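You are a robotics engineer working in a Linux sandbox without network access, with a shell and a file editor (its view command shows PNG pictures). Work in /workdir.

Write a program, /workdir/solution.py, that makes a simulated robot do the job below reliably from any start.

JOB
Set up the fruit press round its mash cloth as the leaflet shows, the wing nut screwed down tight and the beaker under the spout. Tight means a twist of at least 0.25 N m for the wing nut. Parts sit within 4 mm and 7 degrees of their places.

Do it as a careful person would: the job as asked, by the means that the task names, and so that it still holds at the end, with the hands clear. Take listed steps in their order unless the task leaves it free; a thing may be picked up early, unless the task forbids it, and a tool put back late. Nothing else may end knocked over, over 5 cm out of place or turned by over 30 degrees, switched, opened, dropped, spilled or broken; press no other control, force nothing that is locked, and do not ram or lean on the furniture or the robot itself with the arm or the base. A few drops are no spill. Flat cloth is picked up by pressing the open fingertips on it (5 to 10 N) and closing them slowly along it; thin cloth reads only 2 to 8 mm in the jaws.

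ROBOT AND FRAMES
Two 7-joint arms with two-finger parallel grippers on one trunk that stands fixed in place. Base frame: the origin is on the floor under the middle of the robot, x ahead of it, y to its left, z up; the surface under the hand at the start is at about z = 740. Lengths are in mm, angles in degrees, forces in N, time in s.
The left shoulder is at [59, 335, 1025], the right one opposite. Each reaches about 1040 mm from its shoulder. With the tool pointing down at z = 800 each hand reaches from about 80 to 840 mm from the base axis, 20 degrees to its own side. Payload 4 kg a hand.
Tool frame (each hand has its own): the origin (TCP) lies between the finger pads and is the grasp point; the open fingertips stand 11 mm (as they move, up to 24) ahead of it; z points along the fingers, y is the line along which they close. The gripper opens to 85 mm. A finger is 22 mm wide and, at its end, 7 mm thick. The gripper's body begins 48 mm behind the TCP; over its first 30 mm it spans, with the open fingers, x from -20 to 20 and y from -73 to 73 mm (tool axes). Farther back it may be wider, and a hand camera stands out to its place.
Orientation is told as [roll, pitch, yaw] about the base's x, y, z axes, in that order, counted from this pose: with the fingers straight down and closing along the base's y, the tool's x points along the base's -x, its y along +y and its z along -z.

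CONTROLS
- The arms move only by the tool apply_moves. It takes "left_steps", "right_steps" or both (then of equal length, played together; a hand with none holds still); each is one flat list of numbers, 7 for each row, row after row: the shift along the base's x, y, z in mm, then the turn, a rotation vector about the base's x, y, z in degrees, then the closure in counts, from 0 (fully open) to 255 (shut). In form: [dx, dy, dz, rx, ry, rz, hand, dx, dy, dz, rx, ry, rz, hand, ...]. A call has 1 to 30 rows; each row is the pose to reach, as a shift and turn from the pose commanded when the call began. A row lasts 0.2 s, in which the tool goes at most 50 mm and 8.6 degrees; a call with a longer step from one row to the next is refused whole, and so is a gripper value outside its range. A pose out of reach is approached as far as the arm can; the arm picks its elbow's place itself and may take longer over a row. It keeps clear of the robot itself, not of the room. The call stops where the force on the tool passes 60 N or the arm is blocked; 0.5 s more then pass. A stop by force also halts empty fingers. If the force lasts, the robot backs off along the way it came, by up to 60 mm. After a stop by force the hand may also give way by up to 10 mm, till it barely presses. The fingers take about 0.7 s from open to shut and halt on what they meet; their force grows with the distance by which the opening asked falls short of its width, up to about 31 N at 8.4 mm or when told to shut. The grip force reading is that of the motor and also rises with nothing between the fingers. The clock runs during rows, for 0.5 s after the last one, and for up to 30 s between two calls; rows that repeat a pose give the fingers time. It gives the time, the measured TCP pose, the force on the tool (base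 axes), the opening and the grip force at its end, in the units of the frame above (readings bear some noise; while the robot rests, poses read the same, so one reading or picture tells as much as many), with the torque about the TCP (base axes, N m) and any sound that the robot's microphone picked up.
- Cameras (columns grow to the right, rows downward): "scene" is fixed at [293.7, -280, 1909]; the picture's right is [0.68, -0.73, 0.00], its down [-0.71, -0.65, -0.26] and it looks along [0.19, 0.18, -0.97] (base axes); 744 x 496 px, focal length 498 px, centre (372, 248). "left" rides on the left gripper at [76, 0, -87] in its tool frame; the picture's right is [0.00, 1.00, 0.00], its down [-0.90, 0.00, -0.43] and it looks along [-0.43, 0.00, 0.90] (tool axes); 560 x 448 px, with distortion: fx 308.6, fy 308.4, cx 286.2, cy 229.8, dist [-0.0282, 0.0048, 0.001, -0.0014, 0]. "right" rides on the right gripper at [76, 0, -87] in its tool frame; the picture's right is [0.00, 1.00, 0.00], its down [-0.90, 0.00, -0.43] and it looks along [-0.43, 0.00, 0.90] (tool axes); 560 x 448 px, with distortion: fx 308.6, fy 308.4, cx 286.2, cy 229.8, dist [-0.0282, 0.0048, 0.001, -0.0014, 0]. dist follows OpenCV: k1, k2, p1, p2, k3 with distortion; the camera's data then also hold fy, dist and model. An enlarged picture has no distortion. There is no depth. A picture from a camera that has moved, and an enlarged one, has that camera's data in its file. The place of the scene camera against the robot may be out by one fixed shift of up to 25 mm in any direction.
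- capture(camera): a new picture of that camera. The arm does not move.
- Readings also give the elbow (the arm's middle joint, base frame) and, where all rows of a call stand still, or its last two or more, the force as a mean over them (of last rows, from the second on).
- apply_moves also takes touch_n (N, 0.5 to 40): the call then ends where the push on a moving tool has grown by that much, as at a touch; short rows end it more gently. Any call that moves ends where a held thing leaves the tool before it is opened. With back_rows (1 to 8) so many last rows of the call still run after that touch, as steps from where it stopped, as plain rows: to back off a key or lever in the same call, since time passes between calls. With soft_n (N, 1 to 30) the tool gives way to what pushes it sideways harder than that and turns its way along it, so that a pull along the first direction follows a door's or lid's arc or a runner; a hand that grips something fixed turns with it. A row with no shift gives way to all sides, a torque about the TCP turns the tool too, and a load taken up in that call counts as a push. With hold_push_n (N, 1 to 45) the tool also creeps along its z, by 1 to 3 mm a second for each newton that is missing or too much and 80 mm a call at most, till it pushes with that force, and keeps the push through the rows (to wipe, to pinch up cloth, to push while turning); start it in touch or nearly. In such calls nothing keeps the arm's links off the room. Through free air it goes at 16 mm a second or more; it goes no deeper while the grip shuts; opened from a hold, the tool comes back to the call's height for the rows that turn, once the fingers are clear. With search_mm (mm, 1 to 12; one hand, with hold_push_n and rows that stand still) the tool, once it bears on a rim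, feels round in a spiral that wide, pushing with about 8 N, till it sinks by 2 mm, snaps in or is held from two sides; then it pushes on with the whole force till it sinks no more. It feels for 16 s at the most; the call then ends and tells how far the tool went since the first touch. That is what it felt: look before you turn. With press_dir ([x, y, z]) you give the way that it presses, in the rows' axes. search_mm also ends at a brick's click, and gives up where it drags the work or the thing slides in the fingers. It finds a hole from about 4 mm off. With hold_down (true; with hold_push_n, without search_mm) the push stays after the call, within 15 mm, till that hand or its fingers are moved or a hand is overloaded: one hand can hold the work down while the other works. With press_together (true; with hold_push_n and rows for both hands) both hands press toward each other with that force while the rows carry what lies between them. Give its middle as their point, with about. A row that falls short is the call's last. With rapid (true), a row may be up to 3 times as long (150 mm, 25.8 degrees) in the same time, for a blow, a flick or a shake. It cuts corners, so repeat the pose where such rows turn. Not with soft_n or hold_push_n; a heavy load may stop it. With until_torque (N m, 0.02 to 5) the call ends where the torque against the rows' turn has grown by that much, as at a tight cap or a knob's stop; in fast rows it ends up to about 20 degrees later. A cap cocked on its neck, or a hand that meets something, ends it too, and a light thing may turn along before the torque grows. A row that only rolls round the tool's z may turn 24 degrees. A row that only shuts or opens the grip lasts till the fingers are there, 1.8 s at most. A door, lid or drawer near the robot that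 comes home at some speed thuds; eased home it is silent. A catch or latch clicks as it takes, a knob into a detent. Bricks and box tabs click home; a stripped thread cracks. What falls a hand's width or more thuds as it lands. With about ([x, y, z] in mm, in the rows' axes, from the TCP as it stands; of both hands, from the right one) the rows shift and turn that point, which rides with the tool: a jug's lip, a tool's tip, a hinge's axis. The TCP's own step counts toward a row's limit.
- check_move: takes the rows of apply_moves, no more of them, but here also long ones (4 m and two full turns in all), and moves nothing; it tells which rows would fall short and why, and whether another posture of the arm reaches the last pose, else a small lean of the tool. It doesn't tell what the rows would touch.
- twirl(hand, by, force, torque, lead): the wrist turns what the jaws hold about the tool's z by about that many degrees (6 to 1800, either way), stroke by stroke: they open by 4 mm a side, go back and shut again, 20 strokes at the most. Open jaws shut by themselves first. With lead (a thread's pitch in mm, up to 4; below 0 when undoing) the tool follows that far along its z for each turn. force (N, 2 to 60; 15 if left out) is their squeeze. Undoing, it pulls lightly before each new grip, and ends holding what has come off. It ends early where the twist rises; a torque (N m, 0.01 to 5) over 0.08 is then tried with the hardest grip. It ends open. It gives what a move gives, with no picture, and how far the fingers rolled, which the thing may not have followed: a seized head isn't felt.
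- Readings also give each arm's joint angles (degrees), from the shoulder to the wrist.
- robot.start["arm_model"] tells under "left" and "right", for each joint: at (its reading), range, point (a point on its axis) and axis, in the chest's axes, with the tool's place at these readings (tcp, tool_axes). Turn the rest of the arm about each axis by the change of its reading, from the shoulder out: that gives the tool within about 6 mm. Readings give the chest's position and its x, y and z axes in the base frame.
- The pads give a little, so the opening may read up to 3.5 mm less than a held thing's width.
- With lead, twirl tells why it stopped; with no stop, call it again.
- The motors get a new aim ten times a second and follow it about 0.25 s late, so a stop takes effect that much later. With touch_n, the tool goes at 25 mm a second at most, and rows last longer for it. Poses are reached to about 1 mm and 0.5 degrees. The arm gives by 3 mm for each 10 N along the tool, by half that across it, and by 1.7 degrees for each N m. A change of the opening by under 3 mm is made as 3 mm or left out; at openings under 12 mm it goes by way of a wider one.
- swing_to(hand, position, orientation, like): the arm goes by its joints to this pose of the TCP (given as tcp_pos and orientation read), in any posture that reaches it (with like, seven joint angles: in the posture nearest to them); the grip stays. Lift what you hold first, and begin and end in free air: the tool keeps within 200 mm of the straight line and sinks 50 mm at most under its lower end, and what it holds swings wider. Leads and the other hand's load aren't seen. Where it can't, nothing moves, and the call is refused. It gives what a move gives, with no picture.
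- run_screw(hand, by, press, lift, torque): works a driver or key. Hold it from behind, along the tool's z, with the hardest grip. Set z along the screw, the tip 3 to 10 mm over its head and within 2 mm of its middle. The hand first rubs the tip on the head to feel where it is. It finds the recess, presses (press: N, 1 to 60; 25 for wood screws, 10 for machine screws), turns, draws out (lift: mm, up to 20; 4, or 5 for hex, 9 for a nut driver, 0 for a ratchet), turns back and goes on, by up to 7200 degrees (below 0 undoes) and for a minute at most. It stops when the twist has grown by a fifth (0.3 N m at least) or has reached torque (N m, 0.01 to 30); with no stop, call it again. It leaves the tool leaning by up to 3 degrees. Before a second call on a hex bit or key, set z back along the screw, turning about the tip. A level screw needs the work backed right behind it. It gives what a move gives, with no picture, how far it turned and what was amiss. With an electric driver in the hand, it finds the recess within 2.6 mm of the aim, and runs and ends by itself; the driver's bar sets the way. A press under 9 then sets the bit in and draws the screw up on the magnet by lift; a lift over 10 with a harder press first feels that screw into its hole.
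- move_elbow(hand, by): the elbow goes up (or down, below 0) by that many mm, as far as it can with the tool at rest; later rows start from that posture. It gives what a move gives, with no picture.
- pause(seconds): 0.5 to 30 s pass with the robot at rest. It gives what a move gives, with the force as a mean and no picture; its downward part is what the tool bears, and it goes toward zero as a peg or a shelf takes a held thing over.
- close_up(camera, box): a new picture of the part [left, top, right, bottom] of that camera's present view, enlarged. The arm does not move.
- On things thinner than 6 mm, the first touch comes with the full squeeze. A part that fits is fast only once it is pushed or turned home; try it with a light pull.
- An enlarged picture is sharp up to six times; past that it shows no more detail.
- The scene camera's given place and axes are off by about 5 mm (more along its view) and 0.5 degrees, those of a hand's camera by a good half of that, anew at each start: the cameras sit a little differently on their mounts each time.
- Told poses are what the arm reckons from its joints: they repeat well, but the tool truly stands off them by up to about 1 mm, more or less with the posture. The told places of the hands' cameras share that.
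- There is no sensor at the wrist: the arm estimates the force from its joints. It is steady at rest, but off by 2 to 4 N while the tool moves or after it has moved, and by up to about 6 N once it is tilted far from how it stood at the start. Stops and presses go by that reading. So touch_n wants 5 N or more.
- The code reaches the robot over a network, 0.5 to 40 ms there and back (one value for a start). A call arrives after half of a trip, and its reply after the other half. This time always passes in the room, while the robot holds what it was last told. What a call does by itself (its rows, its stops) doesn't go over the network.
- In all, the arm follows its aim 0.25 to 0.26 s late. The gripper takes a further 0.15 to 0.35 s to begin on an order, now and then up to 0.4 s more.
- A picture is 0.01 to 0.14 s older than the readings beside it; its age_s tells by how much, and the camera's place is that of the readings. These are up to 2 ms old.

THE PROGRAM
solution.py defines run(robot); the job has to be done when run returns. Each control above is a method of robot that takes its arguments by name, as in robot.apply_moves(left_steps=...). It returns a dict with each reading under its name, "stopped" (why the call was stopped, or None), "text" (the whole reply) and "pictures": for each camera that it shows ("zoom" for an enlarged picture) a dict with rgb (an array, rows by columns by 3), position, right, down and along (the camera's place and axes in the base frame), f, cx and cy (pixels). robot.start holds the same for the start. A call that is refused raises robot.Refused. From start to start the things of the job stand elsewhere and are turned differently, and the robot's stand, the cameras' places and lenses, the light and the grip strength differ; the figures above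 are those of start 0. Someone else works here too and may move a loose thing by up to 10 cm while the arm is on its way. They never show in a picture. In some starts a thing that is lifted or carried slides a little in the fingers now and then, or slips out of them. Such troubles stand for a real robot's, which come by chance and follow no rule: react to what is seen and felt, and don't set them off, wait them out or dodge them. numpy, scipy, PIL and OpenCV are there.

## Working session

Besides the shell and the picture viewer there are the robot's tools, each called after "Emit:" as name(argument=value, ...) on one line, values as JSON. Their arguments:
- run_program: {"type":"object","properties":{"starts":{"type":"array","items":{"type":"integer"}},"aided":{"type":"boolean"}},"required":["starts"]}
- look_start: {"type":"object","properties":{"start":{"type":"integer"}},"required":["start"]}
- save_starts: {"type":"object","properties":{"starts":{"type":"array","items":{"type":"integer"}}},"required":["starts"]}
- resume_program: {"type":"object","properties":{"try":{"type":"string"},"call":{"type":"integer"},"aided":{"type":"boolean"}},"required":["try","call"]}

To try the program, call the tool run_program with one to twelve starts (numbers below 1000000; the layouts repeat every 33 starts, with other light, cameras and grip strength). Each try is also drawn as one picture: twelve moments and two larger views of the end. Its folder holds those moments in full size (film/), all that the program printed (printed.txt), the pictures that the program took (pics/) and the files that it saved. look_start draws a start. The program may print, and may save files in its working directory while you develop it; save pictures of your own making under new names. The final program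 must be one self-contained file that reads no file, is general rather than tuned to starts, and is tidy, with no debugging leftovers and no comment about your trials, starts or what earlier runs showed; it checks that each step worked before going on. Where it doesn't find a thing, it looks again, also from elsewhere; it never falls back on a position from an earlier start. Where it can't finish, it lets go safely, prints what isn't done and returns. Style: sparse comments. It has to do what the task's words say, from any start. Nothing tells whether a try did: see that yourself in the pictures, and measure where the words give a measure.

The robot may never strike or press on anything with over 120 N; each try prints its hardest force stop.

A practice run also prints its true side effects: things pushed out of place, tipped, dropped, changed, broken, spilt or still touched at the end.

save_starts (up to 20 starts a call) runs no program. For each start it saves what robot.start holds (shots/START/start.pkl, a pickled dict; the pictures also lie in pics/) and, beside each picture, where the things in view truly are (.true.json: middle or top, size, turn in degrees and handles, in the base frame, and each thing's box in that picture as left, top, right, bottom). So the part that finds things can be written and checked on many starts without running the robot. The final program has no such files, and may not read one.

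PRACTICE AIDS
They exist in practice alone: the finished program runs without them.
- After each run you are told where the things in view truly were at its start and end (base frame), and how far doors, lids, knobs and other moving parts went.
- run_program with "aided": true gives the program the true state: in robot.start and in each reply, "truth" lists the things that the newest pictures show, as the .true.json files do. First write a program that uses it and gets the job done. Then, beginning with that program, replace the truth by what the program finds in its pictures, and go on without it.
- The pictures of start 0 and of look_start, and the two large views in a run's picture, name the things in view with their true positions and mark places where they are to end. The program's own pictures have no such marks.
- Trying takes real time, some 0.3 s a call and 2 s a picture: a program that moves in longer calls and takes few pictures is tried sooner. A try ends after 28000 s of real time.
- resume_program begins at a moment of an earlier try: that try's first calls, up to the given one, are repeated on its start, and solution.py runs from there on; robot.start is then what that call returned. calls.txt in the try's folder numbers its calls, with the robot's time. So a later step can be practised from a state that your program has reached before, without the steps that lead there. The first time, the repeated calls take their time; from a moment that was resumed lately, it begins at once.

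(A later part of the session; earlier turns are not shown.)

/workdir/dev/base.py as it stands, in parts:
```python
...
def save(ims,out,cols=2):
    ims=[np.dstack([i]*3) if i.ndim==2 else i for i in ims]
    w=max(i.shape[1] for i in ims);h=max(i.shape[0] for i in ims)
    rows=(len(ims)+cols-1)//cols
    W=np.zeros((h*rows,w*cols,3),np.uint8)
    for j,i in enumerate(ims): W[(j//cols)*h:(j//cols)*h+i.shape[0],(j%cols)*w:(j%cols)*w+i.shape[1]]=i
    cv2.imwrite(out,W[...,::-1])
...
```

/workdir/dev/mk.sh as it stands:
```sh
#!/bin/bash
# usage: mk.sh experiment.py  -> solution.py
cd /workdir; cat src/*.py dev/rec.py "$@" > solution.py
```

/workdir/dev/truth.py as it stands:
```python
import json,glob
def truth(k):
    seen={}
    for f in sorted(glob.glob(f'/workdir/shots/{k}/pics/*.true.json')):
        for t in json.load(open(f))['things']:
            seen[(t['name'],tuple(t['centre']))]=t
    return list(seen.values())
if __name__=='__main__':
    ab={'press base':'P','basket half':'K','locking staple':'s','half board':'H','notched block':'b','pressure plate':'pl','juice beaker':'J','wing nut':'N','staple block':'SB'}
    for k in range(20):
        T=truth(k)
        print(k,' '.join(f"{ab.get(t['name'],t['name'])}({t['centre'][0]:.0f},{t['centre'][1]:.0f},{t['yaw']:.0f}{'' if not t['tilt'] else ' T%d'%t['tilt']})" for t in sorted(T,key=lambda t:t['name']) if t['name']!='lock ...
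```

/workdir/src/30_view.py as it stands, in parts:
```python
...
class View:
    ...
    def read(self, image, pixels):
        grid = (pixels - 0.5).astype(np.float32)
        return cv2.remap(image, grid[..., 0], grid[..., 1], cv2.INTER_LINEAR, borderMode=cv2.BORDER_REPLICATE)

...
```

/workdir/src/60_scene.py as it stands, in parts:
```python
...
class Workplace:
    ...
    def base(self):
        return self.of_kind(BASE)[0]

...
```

```bash
cd /workdir; cat dev/t_survey.py; cat dev/t_plan.py; (timeout 570 python dev/t_survey.py 026_start1 026_start16 026_start0 027_start9 > /tmp/l1.txt 2>&1 &) ; timeout 570 python dev/t_survey.py 026_start2 026_start6 027_start10 027_start12 027_start18 027_start19 2>&1 | cut -c1-260; cut -c1-260 /tmp/l1.txt
```

```text
# replays the survey on logged views
exec(open('/workdir/dev/base.py').read())
class Fake:
    start={f'{s}_{k}':v for s in SIDES for k,v in (('tcp_pos',[400,0,1000]),('orientation',[0,0,0]))}
LINES=[]; note=lambda *a: LINES.append(' '.join(map(str,a)))
for r in sys.argv[1:]:
    d=rundir(r); k=int(d.split('start')[1]); job=Job(Fake()); cams={a.name:a.camera for a in job.rig.arms}; cams['scene']=Camera()
    V=[v for v in load_views(d,cams) if v.name!='scene'][:14]; LINES.clear(); t0=time.time()
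    for v in V[:8]: v.learn_cast()
    job.table_views=lambda variant=0: [] if variant else V[:8]
    job.base_views=lambda arms: V[8:]
    try: job.survey()
    except Exception as e: print('EXC',repr(e))
    T=[(KK[n],P) for n,P in tposes(k)] if k<20 else []
    miss=[K.name for K in (LEAFLET,STAPLE,*LOOSE) if job.missing(K)]
    bad=[(t.kind.name,t.pose[:2,3].round()) for t in job.things if any(K is t.kind for K,P in T) and not any(K is t.kind and np.linalg.norm(P[:2,3]-t.pose[:2,3])<4 for K,P in T)]
    nut=sorted((tuple(map(float,re.search(r'e(\S+) c(\S+) n(\S+)',l).groups())) for l in LINES if l.startswith('  wing nut')),key=lambda a:-a[0]*a[1]*min(a[2]/.5,1))
    err=[(job.base.pose-P)[:2,3] for K,P in T if K is BASE]; bf=[round(float(settle([v],Thing(BASE,job.base.pose),screens_of(job.things,job.base),np.full(6,.01),.4)),2) for v in V[8:]]
    print(r,'missing',miss,'bad',bad,'base',err,bf,f'{time.time()-t0:.0f}s',flush=True)
exec(open('/workdir/dev/base.py').read())
import types
class Fake:
    start={f'{s}_{k}':v for s in SIDES for k,v in (('tcp_pos',[400,0,1000]),('orientation',[0,0,0]))}
def leaf(k):
    return []
for k in map(int,sys.argv[1:]):
    job=Job(Fake()); job.things=[Thing(KK[n],T) for n,T in tposes(k)]; out=[]; t0=time.time()
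    if not job.of_kind(HOLDER):
        a,b=job.of_kind(STAPLE); job.things.append(Thing(HOLDER,shift(*(a.pose[:2,3]+b.pose[:2,3])/2,TABLE)@turn(z=heading(a.pose))))
    while job.next_places() and len(out)<25:
        P=job.next_places()
        try: m=job.choose(P)
        except Setback as e:
            out.append(f'{P[0].name[:5]}:NONE'); c=[t for t in job.of_kind(P[0].kind) if not t.place]
            if not c: c=[Thing(P[0].kind,np.eye(4))]; job.things+=c
            c[0].place=P[0]; c[0].pose=job.base.pose@P[0].pose; continue
        t=m.thing; j=best_goal(m.side,t.kind,m.grip,m.spot,[x for x in job.things if x is not t])[1]
        t.pose=m.spot.poses[j]; t.place=m.spot.place; T=t.pose@m.grip.pose
        out.append(f"{t.place.name[:3] if t.place else 'VIA'}:{'L' if m.side>0 else 'R'}{m.cost:.1f}/{180-tilt(T):.0f}"+(f'w{m.grip.width}' if m.grip.width in(6,80) else ''))
    sp=job.choose_spanner()
    print(k,' '.join(out),f'span {sp.lean} {sp.cost:.1f} {time.time()-t0:.0f}s',flush=True)
026_start2 missing [] bad [] base [array([0.56, 0.31])] [0.84, 0.92, 0.86, 0.67, 0.82, 0.72] 35s
026_start6 missing [] bad [] base [array([-0.14, -0.09])] [0.88, 0.89, 0.88, 0.82, 0.9, 0.83] 39s
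027_start10 missing [] bad [] base [array([-0.33,  0.18])] [0.86, 0.92, 0.82, 0.73, 0.84, 0.81] 46s
Traceback (most recent call last):
  File "/workdir/dev/t_survey.py", line 8, in <module>
    V=[v for v in load_views(d,cams) if v.name!='scene'][:14]; LINES.clear(); t0=time.time()
                  ~~~~~~~~~~^^^^^^^^
  File "<string>", line 36, in load_views
FileNotFoundError: [Errno 2] No such file or directory: '/workdir/runs/027_start12/log.pkl'
026_start1 missing [] bad [] base [array([-0.32, -0.65])] [0.81, 0.82, 0.82, 0.78, 0.84, 0.77] 36s
026_start16 missing [] bad [] base [array([ 1.83, -1.11])] [0.71, 0.78, 0.82, 0.71, 0.85, 0.62] 34s
026_start0 missing [] bad [] base [array([-0.74, -0.05])] [0.88, 0.91, 0.87, 0.8, 0.87, 0.88] 35s
```

```bash
cd /workdir; ls -la runs/026_start0 | head -20; ls -la runs/027_start10/log.pkl; grep -l "log.pkl" dev/*.py; cat runs/027_start12/printed.txt | tail -5; cat dev/res.py; cat dev/calls.py
```

```text
total 91728
drwxr-xr-x  4 agent agent     4096 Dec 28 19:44 .
drwxr-xr-x 65 agent agent     4096 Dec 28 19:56 ..
-rw-r--r--  1 agent agent     8683 Jan  1  1970 calls.txt
drwxr-xr-x  2 agent agent     4096 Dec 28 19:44 film
-rw-r--r--  1 agent agent  1523021 Jan  1  1970 film.png
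-rw-r--r--  1 agent agent 86181957 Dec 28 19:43 log.pkl
-rw-r--r--  1 agent agent   538435 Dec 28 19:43 marks.pkl
-rw-r--r--  1 agent agent    22832 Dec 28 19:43 notes.txt
drwxr-xr-x  2 agent agent    12288 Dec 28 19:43 pics
-rw-r--r--  1 agent agent       58 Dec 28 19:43 printed.txt
-rw-r--r--  1 agent agent    75534 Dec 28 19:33 sk_036_confirm0.jpg
-rw-r--r--  1 agent agent    84217 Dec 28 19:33 sk_045_sight0.jpg
-rw-r--r--  1 agent agent    79661 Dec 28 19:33 sk_048_sight0.jpg
-rw-r--r--  1 agent agent    82286 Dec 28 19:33 sk_052_verify0.jpg
-rw-r--r--  1 agent agent    71605 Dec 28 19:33 sk_055_confirm0.jpg
-rw-r--r--  1 agent agent    92168 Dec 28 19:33 sk_064_sight0.jpg
-rw-r--r--  1 agent agent    91450 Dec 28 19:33 sk_067_sight0.jpg
-rw-r--r--  1 agent agent    92034 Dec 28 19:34 sk_071_verify0.jpg
-rw-r--r--  1 agent agent    58709 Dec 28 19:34 sk_075_confirm0.jpg
-rw-r--r-- 1 agent agent 309059043 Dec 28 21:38 runs/027_start10/log.pkl
dev/base.py
dev/bundle.py
dev/rec.py
dev/t_drops.py
Setback: no staple is in sight
Setback: no staple is in sight
Setback: no staple is in sight
Setback: no staple is in sight
Setback: no staple is in sight
# usage: res.py RUNDIR CALL exp.py -> solution.py that resumes from that mark
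import sys,pickle,base64,zlib,subprocess
run,call,exp=sys.argv[1],int(sys.argv[2]),sys.argv[3]
m=pickle.load(open(run+'/marks.pkl','rb'))
subprocess.run(['/workdir/dev/mk.sh',exp])
open('/workdir/solution.py','a').write(f"\nFIRST_CALL={call}\nSTATE={base64.b64encode(zlib.compress(m[call][1]))!r}\n")
print(m[call][0])
exec(open('/workdir/dev/base.py').read())
R=Run(sys.argv[1]); a,b=int(sys.argv[2]),int(sys.argv[3]); full=len(sys.argv)>4
for n in range(a,b+1):
    if n-R.first>=len(R.log): break
    name,kw,r,t=R.log[n-R.first]
    if isinstance(r,tuple): print(n,name,r); continue
    if 'left_tcp_pos' not in r: print(n,name); continue
    s='left' if 'left_steps' in kw or kw.get('hand')=='left' else 'right'
    st=np.array(kw.get(s+'_steps',[0]*7)).reshape(-1,7)
    print(n,name,s[0],len(st),st[-1].round(1),{k:v for k,v in kw.items() if 'steps' not in k},'->',r[s+'_tcp_pos'],r[s+'_orientation'],'F',r[s+'_force'],'T',r[s+'_wrist_torque'],'g',r[s+'_finger_gap'],r['clock'],(r['stopped'] or '')[:30])
    if full: print(st[:,:3].round(1).tolist()); print('   ',r['text'][:900])
```

Emit:
run_program(starts=[9,10,12,18,19])

```text
start 9: the program ran to its end; ended at 827 s after 428 calls; force stops 0; side effects: none; picture: runs/028_start9/film.png
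truly, at the start (base frame, mm): press base middle [681.0, 29.0, 863.0], turned -93.0 degrees; basket half middle [704.0, 269.0, 786.0], turned 122.0 degrees; locking staple middle [679.0, -146.0, 767.0], turned -72.0 degrees; basket half middle [752.0, 455.0, 786.0], turned 4.0 degrees; locking staple middle [698.0, -207.0, 767.0], turned -72.0 degrees; half board middle [405.0, 199.0, 753.0], turned -109.0 degrees; half board middle [618.0, 455.0, 753.0], turned -122.0 degrees; notched block middle [456.0, -20.0, 750.0], turned -92.0 degrees; notched block middle [480.0, -321.0, 750.0], turned -32.0 degrees; notched block middle [607.0, -226.0, 750.0], turned -122.0 degrees; notched block middle [774.0, -238.0, 750.0], turned 127.0 degrees; pressure plate middle [549.0, -444.0, 750.0], turned 179.0 degrees; juice beaker middle [581.0, -352.0, 766.0], turned -20.0 degrees; wing nut middle [511.0, -232.0, 755.0], turned -71.0 degrees; staple block middle [689.0, -177.0, 755.0], turned -72.0 degrees
truly, at the end (base frame, mm): press base middle [681.0, 29.0, 863.0], turned -93.0 degrees; basket half middle [711.0, 60.0, 864.0], turned 87.0 degrees; locking staple middle [633.0, 32.0, 899.0], turned -93.0 degrees; basket half middle [707.0, -6.0, 864.0], turned -94.0 degrees; locking staple middle [786.0, 22.0, 899.0], turned -94.0 degrees; half board middle [707.0, 1.0, 901.0], turned -93.0 degrees; half board middle [710.0, 55.0, 901.0], turned 87.0 degrees; notched block middle [710.0, 52.0, 932.0], turned 177.0 degrees; notched block middle [685.0, 30.0, 918.0], turned -94.0 degrees; notched block middle [733.0, 27.0, 918.0], turned -94.0 degrees; notched block middle [708.0, 4.0, 932.0], turned 177.0 degrees; pressure plate middle [709.0, 27.0, 952.0], turned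 117.0 degrees; juice beaker middle [583.0, 35.0, 780.0], turned -146.0 degrees; wing nut middle [709.0, 27.0, 977.0], turned -42.0 degrees
Setback: the notched block is not where it was
The fruit press is set up.
MB 452 calls 428 real time 866 cpu 113

start 10: the program ran to its end; ended at 694 s after 370 calls; force stops 0; side effects: none; picture: runs/028_start10/film.png
truly, at the start (base frame, mm): press base middle [508.0, -38.0, 863.0], turned -90.0 degrees; basket half middle [637.0, 171.0, 786.0], turned 71.0 degrees; locking staple middle [619.0, -222.0, 767.0], turned -84.0 degrees; basket half middle [719.0, 332.0, 786.0], turned -130.0 degrees; locking staple middle [625.0, -286.0, 767.0], turned -84.0 degrees; half board middle [409.0, 186.0, 753.0], turned 155.0 degrees; half board middle [437.0, 399.0, 753.0], turned -100.0 degrees; notched block middle [360.0, -353.0, 750.0], turned -121.0 degrees; notched block middle [434.0, -254.0, 750.0], turned -51.0 degrees; notched block middle [639.0, -433.0, 750.0], turned -153.0 degrees; notched block middle [519.0, -252.0, 750.0], turned -110.0 degrees; pressure plate middle [455.0, -346.0, 750.0], turned 87.0 degrees; juice beaker middle [474.0, -482.0, 766.0], turned 75.0 degrees; wing nut middle [732.0, -257.0, 755.0], turned 14.0 degrees; staple block middle [622.0, -254.0, 755.0], turned -84.0 degrees
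truly, at the end (base frame, mm): press base middle [508.0, -38.0, 863.0], turned -90.0 degrees; basket half middle [536.0, -5.0, 864.0], turned 89.0 degrees; locking staple middle [459.0, -38.0, 899.0], turned -92.0 degrees; basket half middle [535.0, -71.0, 864.0], turned -89.0 degrees; locking staple middle [611.0, -38.0, 899.0], turned -89.0 degrees; half board middle [536.0, -66.0, 901.0], turned -90.0 degrees; half board middle [535.0, -10.0, 901.0], turned 90.0 degrees; notched block middle [535.0, -13.0, 932.0], turned 0.0 degrees; notched block middle [511.0, -38.0, 918.0], turned 90.0 degrees; notched block middle [536.0, -61.0, 932.0], turned -180.0 degrees; notched block middle [559.0, -38.0, 918.0], turned 90.0 degrees; pressure plate middle [535.0, -37.0, 952.0], turned 156.0 degrees; juice beaker middle [410.0, -38.0, 780.0], turned -23.0 degrees; wing nut middle [535.0, -38.0, 977.0], turned -95.0 degrees
The fruit press is set up.
MB 452 calls 370 real time 750 cpu 78

start 12: the program ran to its end; ended at 9376 s after 2552 calls; force stops 0; side effects: none; picture: runs/028_start12/film.png
truly, at the start (base frame, mm): press base middle [566.0, -26.0, 863.0], turned -85.0 degrees; basket half middle [753.0, 201.0, 786.0], turned -82.0 degrees; locking staple middle [616.0, -216.0, 767.0], turned -61.0 degrees; basket half middle [677.0, 432.0, 786.0], turned -165.0 degrees; locking staple middle [647.0, -272.0, 767.0], turned -61.0 degrees; half board middle [414.0, 219.0, 753.0], turned -178.0 degrees; half board middle [526.0, 218.0, 753.0], turned -5.0 degrees; notched block middle [370.0, -110.0, 750.0], turned 73.0 degrees; notched block middle [400.0, -294.0, 750.0], turned 36.0 degrees; notched block middle [681.0, -431.0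, 750.0], turned -4.0 degrees; notched block middle [419.0, -359.0, 750.0], turned 180.0 degrees; pressure plate middle [550.0, -503.0, 750.0], turned -90.0 degrees; juice beaker middle [580.0, -417.0, 766.0], turned -87.0 degrees; wing nut middle [520.0, -279.0, 755.0], turned -66.0 degrees; staple block middle [631.0, -244.0, 755.0], turned -61.0 degrees
truly, at the end (base frame, mm): press base middle [529.0, 24.0, 863.0], turned -84.0 degrees; basket half middle [770.0, 197.0, 771.0], turned 75.0 degrees; locking staple middle [616.0, -216.0, 767.0], turned -61.0 degrees; basket half middle [613.0, 256.0, 786.0], turned -171.0 degrees; locking staple middle [647.0, -272.0, 767.0], turned -61.0 degrees; half board middle [414.0, 219.0, 753.0], turned -178.0 degrees; half board middle [526.0, 218.0, 753.0], turned -5.0 degrees; notched block middle [370.0, -110.0, 750.0], turned 73.0 degrees; notched block middle [400.0, -294.0, 750.0], turned 36.0 degrees; notched block middle [681.0, -431.0, 750.0], turned -4.0 degrees; notched block middle [419.0, -359.0, 750.0], turned 180.0 degrees; pressure plate middle [550.0, -503.0, 750.0], turned -90.0 degrees; juice beaker middle [580.0, -417.0, 766.0], turned -87.0 degrees; wing nut middle [520.0, -279.0, 755.0], turned -66.0 degrees
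Setback: the press is not where it was
Setback: no basket half is in sight
Setback: the basket half is not where it was
Setback: the basket half is not where it was
Setback: the basket half is not where it was
Setback: the basket half is not where it was
Not done: basket half, basket half, staple, staple, half board, half board, lower block, lower block, upper block, upper block, pressure plate, wing nut, beaker, tightening the wing nut
MB 513 calls 2552 real time 9206 cpu 4020

start 18: the program ran to its end; ended at 693 s after 380 calls; force stops 0; side effects: none; picture: runs/028_start18/film.png
truly, at the start (base frame, mm): press base middle [603.0, -20.0, 863.0], turned -90.0 degrees; basket half middle [752.0, 164.0, 786.0], turned 75.0 degrees; locking staple middle [707.0, -183.0, 767.0], turned -85.0 degrees; basket half middle [568.0, 361.0, 786.0], turned -157.0 degrees; locking staple middle [713.0, -247.0, 767.0], turned -85.0 degrees; half board middle [517.0, 175.0, 753.0], turned 156.0 degrees; half board middle [459.0, 313.0, 753.0], turned -3.0 degrees; notched block middle [473.0, -201.0, 750.0], turned 114.0 degrees; notched block middle [646.0, -353.0, 750.0], turned -57.0 degrees; notched block middle [418.0, -97.0, 750.0], turned -115.0 degrees; notched block middle [791.0, -226.0, 750.0], turned -170.0 degrees; pressure plate middle [608.0, -190.0, 750.0], turned 179.0 degrees; juice beaker middle [751.0, -333.0, 766.0], turned 142.0 degrees; wing nut middle [512.0, -495.0, 755.0], turned 148.0 degrees
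truly, at the end (base frame, mm): press base middle [603.0, -20.0, 863.0], turned -90.0 degrees; basket half middle [631.0, 12.0, 864.0], turned 90.0 degrees; locking staple middle [707.0, -22.0, 899.0], turned -91.0 degrees; basket half middle [631.0, -53.0, 864.0], turned -90.0 degrees; locking staple middle [556.0, -21.0, 899.0], turned -91.0 degrees; half board middle [630.0, 8.0, 901.0], turned 90.0 degrees; half board middle [631.0, -48.0, 901.0], turned -90.0 degrees; notched block middle [630.0, -44.0, 932.0], turned 0.0 degrees; notched block middle [607.0, -20.0, 918.0], turned 89.0 degrees; notched block middle [631.0, 4.0, 932.0], turned 180.0 degrees; notched block middle [654.0, -20.0, 918.0], turned -90.0 degrees; pressure plate middle [630.0, -20.0, 952.0], turned -168.0 degrees; juice beaker middle [504.0, -20.0, 780.0], turned 30.0 degrees; wing nut middle [630.0, -20.0, 977.0], turned 145.0 degrees
The fruit press is set up.
MB 452 calls 380 real time 780 cpu 85

start 19: the program ran to its end; ended at 1011 s after 480 calls; force stops 0; side effects: none; picture: runs/028_start19/film.png
truly, at the start (base frame, mm): press base middle [536.0, 29.0, 863.0], turned -88.0 degrees; basket half middle [705.0, 269.0, 786.0], turned -91.0 degrees; locking staple middle [597.0, -191.0, 767.0], turned -118.0 degrees; basket half middle [776.0, 434.0, 786.0], turned -153.0 degrees; locking staple middle [567.0, -248.0, 767.0], turned -118.0 degrees; half board middle [479.0, 238.0, 753.0], turned 16.0 degrees; half board middle [506.0, 486.0, 753.0], turned 34.0 degrees; notched block middle [476.0, -154.0, 750.0], turned 9.0 degrees; notched block middle [388.0, -163.0, 750.0], turned 75.0 degrees; notched block middle [538.0, -358.0, 750.0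], turned -138.0 degrees; notched block middle [736.0, -120.0, 750.0], turned -102.0 degrees; pressure plate middle [377.0, -274.0, 750.0], turned 178.0 degrees; juice beaker middle [673.0, -171.0, 766.0], turned 76.0 degrees; wing nut middle [416.0, -372.0, 755.0], turned 131.0 degrees; staple block middle [582.0, -219.0, 755.0], turned -118.0 degrees
truly, at the end (base frame, mm): press base middle [536.0, 29.0, 863.0], turned -88.0 degrees; basket half middle [562.0, 62.0, 864.0], turned 92.0 degrees; locking staple middle [639.0, 31.0, 899.0], turned -86.0 degrees; basket half middle [565.0, -3.0, 864.0], turned -88.0 degrees; locking staple middle [489.0, 26.0, 899.0], turned 93.0 degrees; half board middle [565.0, 1.0, 901.0], turned -88.0 degrees; half board middle [564.0, 58.0, 901.0], turned 92.0 degrees; notched block middle [589.0, 31.0, 918.0], turned -88.0 degrees; notched block middle [541.0, 29.0, 918.0], turned 91.0 degrees; notched block middle [564.0, 54.0, 932.0], turned 2.0 degrees; notched block middle [565.0, 6.0, 932.0], turned -179.0 degrees; pressure plate middle [565.0, 29.0, 952.0], turned 90.0 degrees; juice beaker middle [438.0, 26.0, 780.0], turned -63.0 degrees; wing nut middle [564.0, 30.0, 977.0], turned -5.0 degrees
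Setback: the notched block did not come up
Setback: the wing nut did not come up
The fruit press is set up.
MB 452 calls 480 real time 1068 cpu 178
```

```bash
cd /workdir; grep -n -E "===|SETBACK|assembly|confirm|gone|FOUND|VERIFY|hold|grasp" runs/028_start12/notes.txt | head -70 | cut -c1-200; grep -c SEEK runs/028_start12/notes.txt
```

```text
320:[69] === basket half left cost 0.6 width 7 lean 24 clock 180.5
323:[72] confirm basket half [-7.83 -4.89 -0.07  0.    0.01 -0.02] e0.39 c0.74 n0.43
325:[76]   grasp [-0.13  0.17 -0.03 -0.08  0.6  -0.36] e0.21
326:[79]   hold [-0.16  0.21 -0.05 -0.07  0.63 -0.41] e0.20/0.20/0.25 gap 9.9 f [-1.2 -1.1 -2.2]
328:[82]   hold [-0.17  0.25 -0.05 -0.13  0.69 -0.4 ] e0.21/0.22/0.28 gap 9.9 f [-0.1  0.6  0.6]
329:[82]   assembly [ 0.03 -0.18  0.08  0.01 -0.01 -0.15] e0.13
330:[82] SETBACK, trying again: the press is not where it was
332:[84]   hold [-0.17  0.27 -0.05 -0.19  0.75 -0.42] e0.20/0.22/0.28 gap 9.9 f [-0.1  0.6  0.5]
333:[84]   assembly [-0.02  0.03  0.1   0.01 -0.02  0.06] e0.13
334:[84] SETBACK, trying again: the press is not where it was
336:[86]   hold [-0.18  0.29 -0.05 -0.25  0.79 -0.43] e0.21/0.23/0.28 gap 9.9 f [-0.1  0.7  0.5]
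337:[86]   assembly [ 0.29 -0.1   0.07  0.01 -0.01  0.01] e0.13
338:[86] SETBACK the press is not where it was
340:[88]   hold [-0.19  0.29 -0.05 -0.3   0.84 -0.46] e0.21/0.23/0.29 gap 9.9 f [-0.1  0.6  0.5]
342:[91]   hold [-0.21  0.3  -0.06 -0.35  0.87 -0.54] e0.21/0.26/0.27 gap 9.9 f [ 0.2 -0.6 -1.6]
343:[93]   hold [-0.25  0.3  -0.07 -0.39  0.9  -0.65] e0.23/0.27/0.23 gap 9.9 f [ 0.4 -0.1 -0.9]
352:[104]   assembly [0.   0.17 0.18 0.03 0.01 0.1 ] e0.48
356:[109] gone: basket half [639.06 270.99 740.02] e0.26 c(np.float32(0.35188216), np.float32(2.839028))
357:[109] gone: pressure plate [ 558.97 -499.39  740.  ] e0.30 c(np.float32(0.19020377), np.float32(0.99412596))
358:[109] gone: notched block [ 411.14 -296.65  740.01] e0.25 c(np.float32(0.0007514143), np.float32(2.8171167))
481:[260] gone: notched block [ 375.49 -116.7   740.  ] e0.22 c(np.float32(-0.032158535), np.float32(2.6584516))
482:[260] gone: notched block [ 426.06 -351.77  740.03] e0.30 c(np.float32(0.40671706), np.float32(3.8671405))
523:[296] FOUND staple block [ 629.99 -246.1   762.13] 118 t54
572:[333] FOUND pressure plate [ 549.   -502.4   746.65] -5 t174
649:[399] gone: notched block [ 674.36 -427.97  740.15] e0.23 c(np.float32(0.29909515), np.float32(3.391172))
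650:[399] gone: wing nut [ 516.32 -273.67  740.06] e0.27 c(np.float32(0.24668126), np.float32(3.9768884))
651:[399] gone: staple block [ 618.85 -251.54  753.35] e0.24 c(np.float32(0.5210978), np.float32(4.0542035))
652:[399] gone: pressure plate [ 547.14 -501.35  756.59] e0.21 c(np.float32(0.5071697), np.float32(2.340898))
732:[473] FOUND pressure plate [ 549.33 -503.62  758.32] -6 t5
789:[546] SETBACK no basket half is in sight
796:[555]   assembly [-0.52  0.12  0.22 -0.01 -0.01 -0.03] e0.46
808:[567] FOUND basket half [783.46 192.17 781.8 ] -14 t90
852:[611] FOUND staple block [ 632.3  -243.99  759.91] 118 t120
980:[735] gone: pressure plate [ 550.02 -503.29  748.37] e0.21 c(np.float32(0.5232579), np.float32(2.3437371))
981:[735] gone: staple block [ 621.43 -248.93  767.25] e0.28 c(np.float32(0.55832106), np.float32(4.097188))
1064:[805] FOUND pressure plate [ 549.36 -503.21  757.91] 3 t4
1239:[1041] === detour basket half left cost 3.9 width 7 lean 35 clock 3572.8
1242:[1044] confirm basket half [-0.43 -0.74 -0.03 -0.   -0.    0.7 ] e0.31 c0.67 n0.87
1243:[1044] SETBACK the basket half is not where it was
1250:[1053]   assembly [-0.07  0.   -0.03 -0.01 -0.02 -0.01] e0.45
1265:[1066] FOUND basket half [776.64 193.47 768.17] -167 t91
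1311:[1107] FOUND staple block [ 630.17 -245.75  764.6 ] 118 t170
1446:[1228] gone: pressure plate [ 545.3  -504.18  747.91] e0.22 c(np.float32(0.4428986), np.float32(2.3364198))
1447:[1228] gone: staple block [ 635.75 -245.86  779.35] e0.27 c(np.float32(0.52226734), np.float32(4.069414))
1532:[1300] FOUND pressure plate [ 549.85 -502.15  746.59] 14 t175
1763:[1542] === detour basket half left cost 3.6 width 7 lean 30 clock 5433.9
1766:[1545] confirm basket half [-8.1   5.73 -0.22  0.01  0.03  0.15] e0.21 c0.88 n0.99
1767:[1545] SETBACK the basket half is not where it was
1772:[1552]   assembly [-0.08  0.01 -0.    0.01 -0.05  0.03] e0.46
1784:[1565] FOUND basket half [772.71 193.22 776.32] 109 t97
1925:[1734] gone: pressure plate [ 543.41 -504.76  756.53] e0.24 c(np.float32(0.43668762), np.float32(2.3491044))
2007:[1803] FOUND pressure plate [ 549.64 -502.12  746.72] 11 t175
2281:[2043] === detour basket half right cost 4.1 width 7 lean 35 clock 7363.8
2283:[2046] confirm basket half [-6.94  6.93  0.   -0.01 -0.01 -0.65] e0.23 c0.79 n0.98
2284:[2046] SETBACK the basket half is not where it was
2289:[2053]   assembly [-1.09 -0.04 -0.23  0.02 -0.01 -0.23] e0.39
2403:[2218] gone: pressure plate [ 543.01 -503.7   756.64] e0.20 c(np.float32(0.36979243), np.float32(2.064526))
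2449:[2257] FOUND staple block [ 631.11 -241.16  759.32] 118 t59
2513:[2296] FOUND pressure plate [ 550.04 -502.18  746.47] 2 t179
2615:[2388] gone: staple block [ 641.3  -233.86  751.53] e0.28 c(np.float32(0.32808584), np.float32(2.4206011))
2633:[2403] FOUND basket half [777.8  198.79 768.3 ] 178 t90
2772:[2547] === detour basket half left cost 3.6 width 7 lean 29 clock 9360.6
2775:[2550] confirm basket half [-7.78  1.25 -0.18  0.01  0.03  0.09] e0.21 c0.89 n0.99
2776:[2550] SETBACK the basket half is not where it was
285
```

```bash
cd /workdir; grep -B8 -A22 -E "SETBACK" runs/028_start19/notes.txt | grep -v " go " | cut -c1-190 | head -70
```

```text
[194] MARK step
[194] === upper block right cost 1.0 width 14 lean 4 clock 372.1
[197] elbow 93 [12.0, 42.9, 18.8, 89.8, -12.4, 52.4, -127.7] [ 0.53  0.09  0.38 -0.07 -0.06  0.11] 391.2
[198] confirm notched block [-0.92  0.14  0.01 -0.    0.    0.17] e0.81 c0.97 n1.00
[201]   gripped None gap 14.0 of 14 force [ 1.7 -2.   0.1] off [ 0.13  0.26 -0.21  0.02 -0.25 -0.07]
[202]   grasp [ 0.42  0.17  0.    0.01  0.25 -0.02] e0.80
[203] SETBACK the notched block did not come up
[203] MARK recover
[210]   assembly [ 0.27 -0.26  1.13  0.03  0.03  0.01] e0.64
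[210] VERIFY lower block 1.7 mm 1.7 deg e0.73/0.73
[210]   colours 0.68 0.00
[210] VERIFY lower block 1.7 mm 1.0 deg e0.74/0.78
[210]   colours 0.91 0.00
[220] SEEK notched block at [ 539.51 -358.03  751.03] in 3 views: [array([ 538.53, -357.58,  747.36])]
[220]   notched block [ 539. -358.  750.] 42 t0 e0.78 c0.95 n3.0
[220]   notched block [ 539. -358.  750.] 42 t0 e0.78 c0.95 n3.0
[220]   notched block [ 538. -358.  750.] 40 t102 e0.39 c0.86 n3.0
[220]   notched block [ 539. -358.  747.] 40 t90 e0.33 c0.83 n3.0
[220]   notched block [ 539. -358.  750.] -138 t147 e0.43 c0.89 n3.0
[220]   notched block [ 539. -358.  750.] -138 t180 e0.78 c0.95 n3.0
[220]   notched block [ 539. -357.  750.] -138 t67 e0.38 c0.87 n3.0
--
[273]   colours 0.90 0.90
[273] MARK step
[273] === wing nut right cost 0.7 width 27.2 lean 8 clock 551.5
[276] confirm wing nut [-1.03  0.45 -0.03  0.01 -0.    0.66] e0.56 c0.74 n1.00
[279]   gripped None gap 26.4 of 27.2 force [1.1 0.3 1.3] off [-0.15  0.17 -0.12 -0.    0.13 -0.18]
[280]   grasp [-0.04  0.04 -0.06 -0.12  0.01  0.14] e0.58
[282] SETBACK the wing nut did not come up
[282] MARK recover
[289]   assembly [ 0.15 -0.26  1.02 -0.    0.06 -0.05] e0.61
[289] VERIFY pressure plate 1.7 mm 0.8 deg e0.68/0.72
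[289]   colours 0.87 2.96
[299] SEEK wing nut at [ 606.55 -220.43  744.09] in 3 views: [array([ 679.1 , -169.44,  775.71]), array([ 605.46, -204.91,  760.1 ])]
[299]   wing nut [ 677. -164.  828.] -14 t90 e0.15 c-0.03 n1.5
[299]   wing nut [ 678. -167.  831.] -169 t114 e0.11 c0.05 n1.5
[299]   wing nut [ 667. -172.  831.] -167 t90 e0.08 c-0.10 n1.5
[299]   wing nut [ 679. -166.  830.] -167 t121 e0.12 c0.06 n1.5
[299]   wing nut [ 664. -168.  836.] -83 t106 e0.15 c-0.03 n1.5
[299]   wing nut [ 665. -168.  833.] -163 t90 e0.11 c-0.09 n1.5
[299]   wing nut [ 666. -168.  832.] 125 t90 e0.11 c-0.07 n1.6
[299]   wing nut [ 665. -166.  833.] -85 t90 e0.09 c-0.07 n1.6
[299]   wing nut [ 668. -164.  836.] -46 t88 e0.17 c-0.03 n1.4
```

View /workdir/runs/028_start12/film.png

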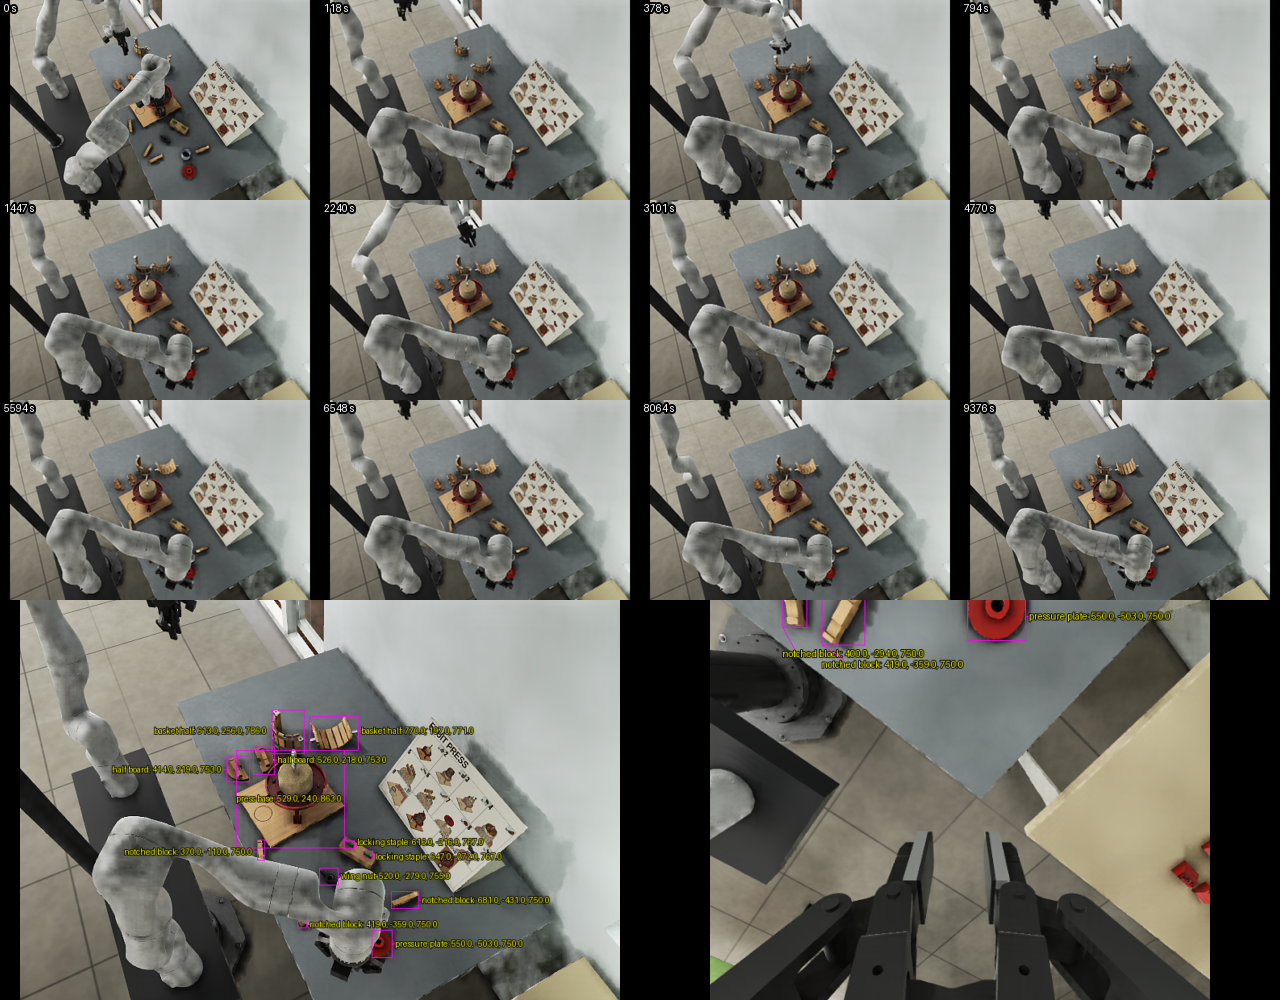

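```bash
cd /workdir; sed -n 1,40p runs/028_start12/notes.txt | cut -c1-150; sed -n 300,320p runs/028_start12/notes.txt | cut -c1-150; head -40 runs/028_start12/calls.txt; cat > /tmp/q.py <<'E'
exec(open('/workdir/dev/base.py').read())
import glob
f=sorted(glob.glob('/workdir/runs/028_start12/pics/*.png'))[:17]
print(f)
ims=[cv2.resize(cv2.imread(x)[...,::-1],(336,269)) for x in f[:20] if 'scene' not in x]
save(ims,'/tmp/a.png',4)
E
python /tmp/q.py
```

```text
[1]     go right [-54.7, 16.4, -26.4, 82.7, 7.4, 82.6, 68.2] 4.8
[2]     go left [-44.2, -2.6, -26.9, 104.3, -2.4, 60.6, 3.0] 10.9
[4]     go left [-25.3, 44.1, -34.3, 42.0, 14.1, 84.0, 32.7] 13.5
[6]     go left [14.3, 34.1, -19.3, 62.1, 25.9, 63.2, -35.7] 16.1
[8]     go left [29.3, 12.6, -17.2, 88.4, 21.4, 76.0, -80.3] 18.5
[10]     go left [-41.7, 14.7, -8.3, 83.3, 2.1, 82.0, 73.3] 22.4
[11]     go right [-45.2, -2.7, -28.1, 104.4, -2.1, 60.4, 2.8] 25.2
[13]     go right [-25.6, 44.1, -35.3, 42.3, 14.8, 83.7, 32.2] 27.8
[15]     go right [12.9, 34.1, -21.7, 62.7, 27.3, 63.0, -36.3] 30.4
[17]     go right [29.3, 12.9, -17.4, 88.0, 21.4, 76.5, -80.4] 32.9
[18]   press base [568. -25. 863.] -84 t0 e0.55 c0.84 n2.8
[19]     go right [16.3, 37.8, -8.6, 49.4, -3.6, 89.4, -113.1] 37.2
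[21]     go right [1.4, 7.8, -31.5, 110.2, 10.5, 27.8, -9.0] 41.8
[23]     go right [22.4, 43.7, -47.1, 48.4, 40.4, 96.7, 95.1] 46.4
[24] elbow 27 [30.6, 39.1, -22.2, 49.0, 23.2, 91.9, 103.1] [ 0.03  0.07 -0.11 -0.14 -0.04 -0.12] 48.0
[26]     go right [-28.6, 14.4, 9.4, 83.5, -2.5, 82.4, 78.0] 52.4
[27]     go left [63.0, 38.7, 5.0, 60.8, 32.7, 81.7, -94.3] 57.1
[29]     go left [14.1, 10.7, -26.0, 106.6, 19.7, 29.6, -22.4] 60.0
[31]     go left [-12.7, 57.6, -66.5, 46.2, 16.9, 87.9, 74.2] 63.3
[32] elbow 64 [0.5, 46.8, -16.0, 47.2, -23.9, 89.4, 93.9] [ 0.   -0.35 -0.32 -0.08  0.1   0.04] 65.7
[33]   leaflet [ 810. -263.] -1 954 e0.44
[33]   basket half [755. 204. 786.] -82 t0 e0.32 c0.43 n8.0
[33]   basket half [680. 433. 786.] -169 t0 e0.32 c0.49 n4.2
[33]   basket half [473.  72. 786.] 51 t0 e0.12 c0.38 n2.7
[33]   basket half [759. 188. 786.] -83 t0 e0.33 c0.42 n8.2
[33]   basket half [438. -57. 786.] -150 t0 e0.09 c0.24 n3.0
[33]   basket half [441. 137. 786.] 0 t0 e0.11 c0.28 n4.3
[33]   basket half [567. 156. 786.] -144 t0 e0.15 c0.12 n7.8
[33]   basket half [448. -18. 786.] 141 t0 e0.12 c0.37 n2.1
[33]   basket half [533. 241. 786.] 18 t0 e0.15 c0.10 n7.5
[33]   basket half [694. 458. 786.] -165 t0 e0.36 c0.35 n3.5
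[33]   basket half [682. 425. 786.] -155 t0 e0.30 c0.47 n4.4
[33]   basket half [765. 200. 786.] -80 t0 e0.30 c0.50 n7.8
[33]   basket half [693. 431. 786.] -164 t0 e0.41 c0.50 n4.0
[33]   basket half [ 603. -276.  786.] 3 t0 e0.15 c0.08 n7.3
[33]   staple block [ 632. -258.  755.] 118 t0 e0.30 c0.50 n8.1
[33]   staple block [ 634. -244.  755.] 117 t0 e0.29 c0.51 n8.4
[33]   staple block [ 628. -235.  755.] 116 t0 e0.30 c0.61 n8.7
[33]   staple block [414. -43. 755.] 96 t0 e0.12 c0.17 n4.4
[33]   half board [527. 235. 753.] -6 t0 e0.31 c0.48 n8.7
[69]   half board [416. -51. 753.] 6 t0 e0.17 c0.59 n1.0
[69]   half board [ 624. -256.  753.] -151 t0 e0.24 c0.43 n2.8
[69]   half board [525. 217. 753.] -8 t0 e0.28 c0.51 n3.1
[69]   half board [615. 120. 753.] -82 t0 e0.17 c0.58 n1.5
[69]   half board [449. 128. 753.] -95 t0 e0.16 c0.20 n3.1
[69]   half board [764. 228. 753.] -58 t0 e0.16 c0.06 n3.0
[69]   beaker [ 572. -423.  766.] 4 t0 e0.43 c0.34 n3.0
[69]   beaker [ 566. -409.  766.] 4 t0 e0.35 c0.24 n3.0
[69] left [-3.46 -8.7   8.96 -0.32  0.25  1.2 ]
[69] right [13.08  1.84  2.04 -0.63 -1.98  0.14]
[69] press base [591.8 -16.5 740. ] -85.2 0.04
[69] leaflet [ 809.9 -262.6  740. ] -1.3 0.01
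[69] notched block [ 673.9 -426.1  740.1] -5.1 0.0
[69] wing nut [ 515.9 -271.7  740.1] 112.5 0.0
[69] basket half [722.4 438.3 739.9] -165.1 0.01
[69] pressure plate [ 557.5 -500.1  740. ] -10.0 0.0
[69] notched block [ 369.5 -116.6  740. ] 71.8 0.0
[69] notched block [ 410.5 -291.9  740. ] 36.5 0.0
[69] notched block [ 428.8 -356.4  740. ] 0.1 0.0
[69] MARK step
[69] === basket half left cost 0.6 width 7 lean 24 clock 180.5
1 4.8 s apply_moves
2 10.9 s apply_moves
3 10.9 s capture
4 13.5 s apply_moves
5 13.5 s capture
6 16.1 s apply_moves
7 16.1 s capture
8 18.5 s apply_moves
9 18.5 s capture
10 22.4 s apply_moves
11 25.2 s apply_moves
12 25.2 s capture
13 27.8 s apply_moves
14 27.8 s capture
15 30.4 s apply_moves
16 30.4 s capture
17 32.9 s apply_moves
18 32.9 s capture
19 37.2 s apply_moves
20 37.2 s capture
21 41.8 s apply_moves
22 41.8 s capture
23 46.4 s apply_moves
24 48.0 s move_elbow
25 48.1 s capture
26 52.4 s apply_moves
27 57.1 s apply_moves
28 57.2 s capture
29 60.0 s apply_moves
30 60.0 s capture
31 63.3 s apply_moves
32 65.7 s move_elbow
33 65.7 s capture
34 102.2 s apply_moves
35 103.4 s apply_moves
36 103.4 s capture
37 106.8 s apply_moves
38 106.8 s capture
39 109.4 s apply_moves
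40 109.4 s capture
['/workdir/runs/028_start12/pics/000_left.png', '/workdir/runs/028_start12/pics/000_right.png', '/workdir/runs/028_start12/pics/000_scene.png', '/workdir/runs/028_start12/pics/004_left.png', '/workdir/runs/028_start12/pics/006_left.png', '/workdir/runs/028_start12/pics/009_left.png', '/workdir/runs/028_start12/pics/011_left.png', '/workdir/runs/028_start12/pics/015_right.png', '/workdir/runs/028_start12/pics/018_right.png', '/workdir/runs/028_start12/pics/020_right.png', '/workdir/runs/028_start12/pics/023_right.png', '/workdir/runs/028_start12/pics/025_right.png', '/workdir/runs/028_start12/pics/028_right.png', '/workdir/runs/028_start12/pics/032_right.png', '/workdir/runs/028_start12/pics/036_left.png', '/workdir/runs/028_start12/pics/038_left.png', '/workdir/runs/028_start12/pics/042_left.png']
```

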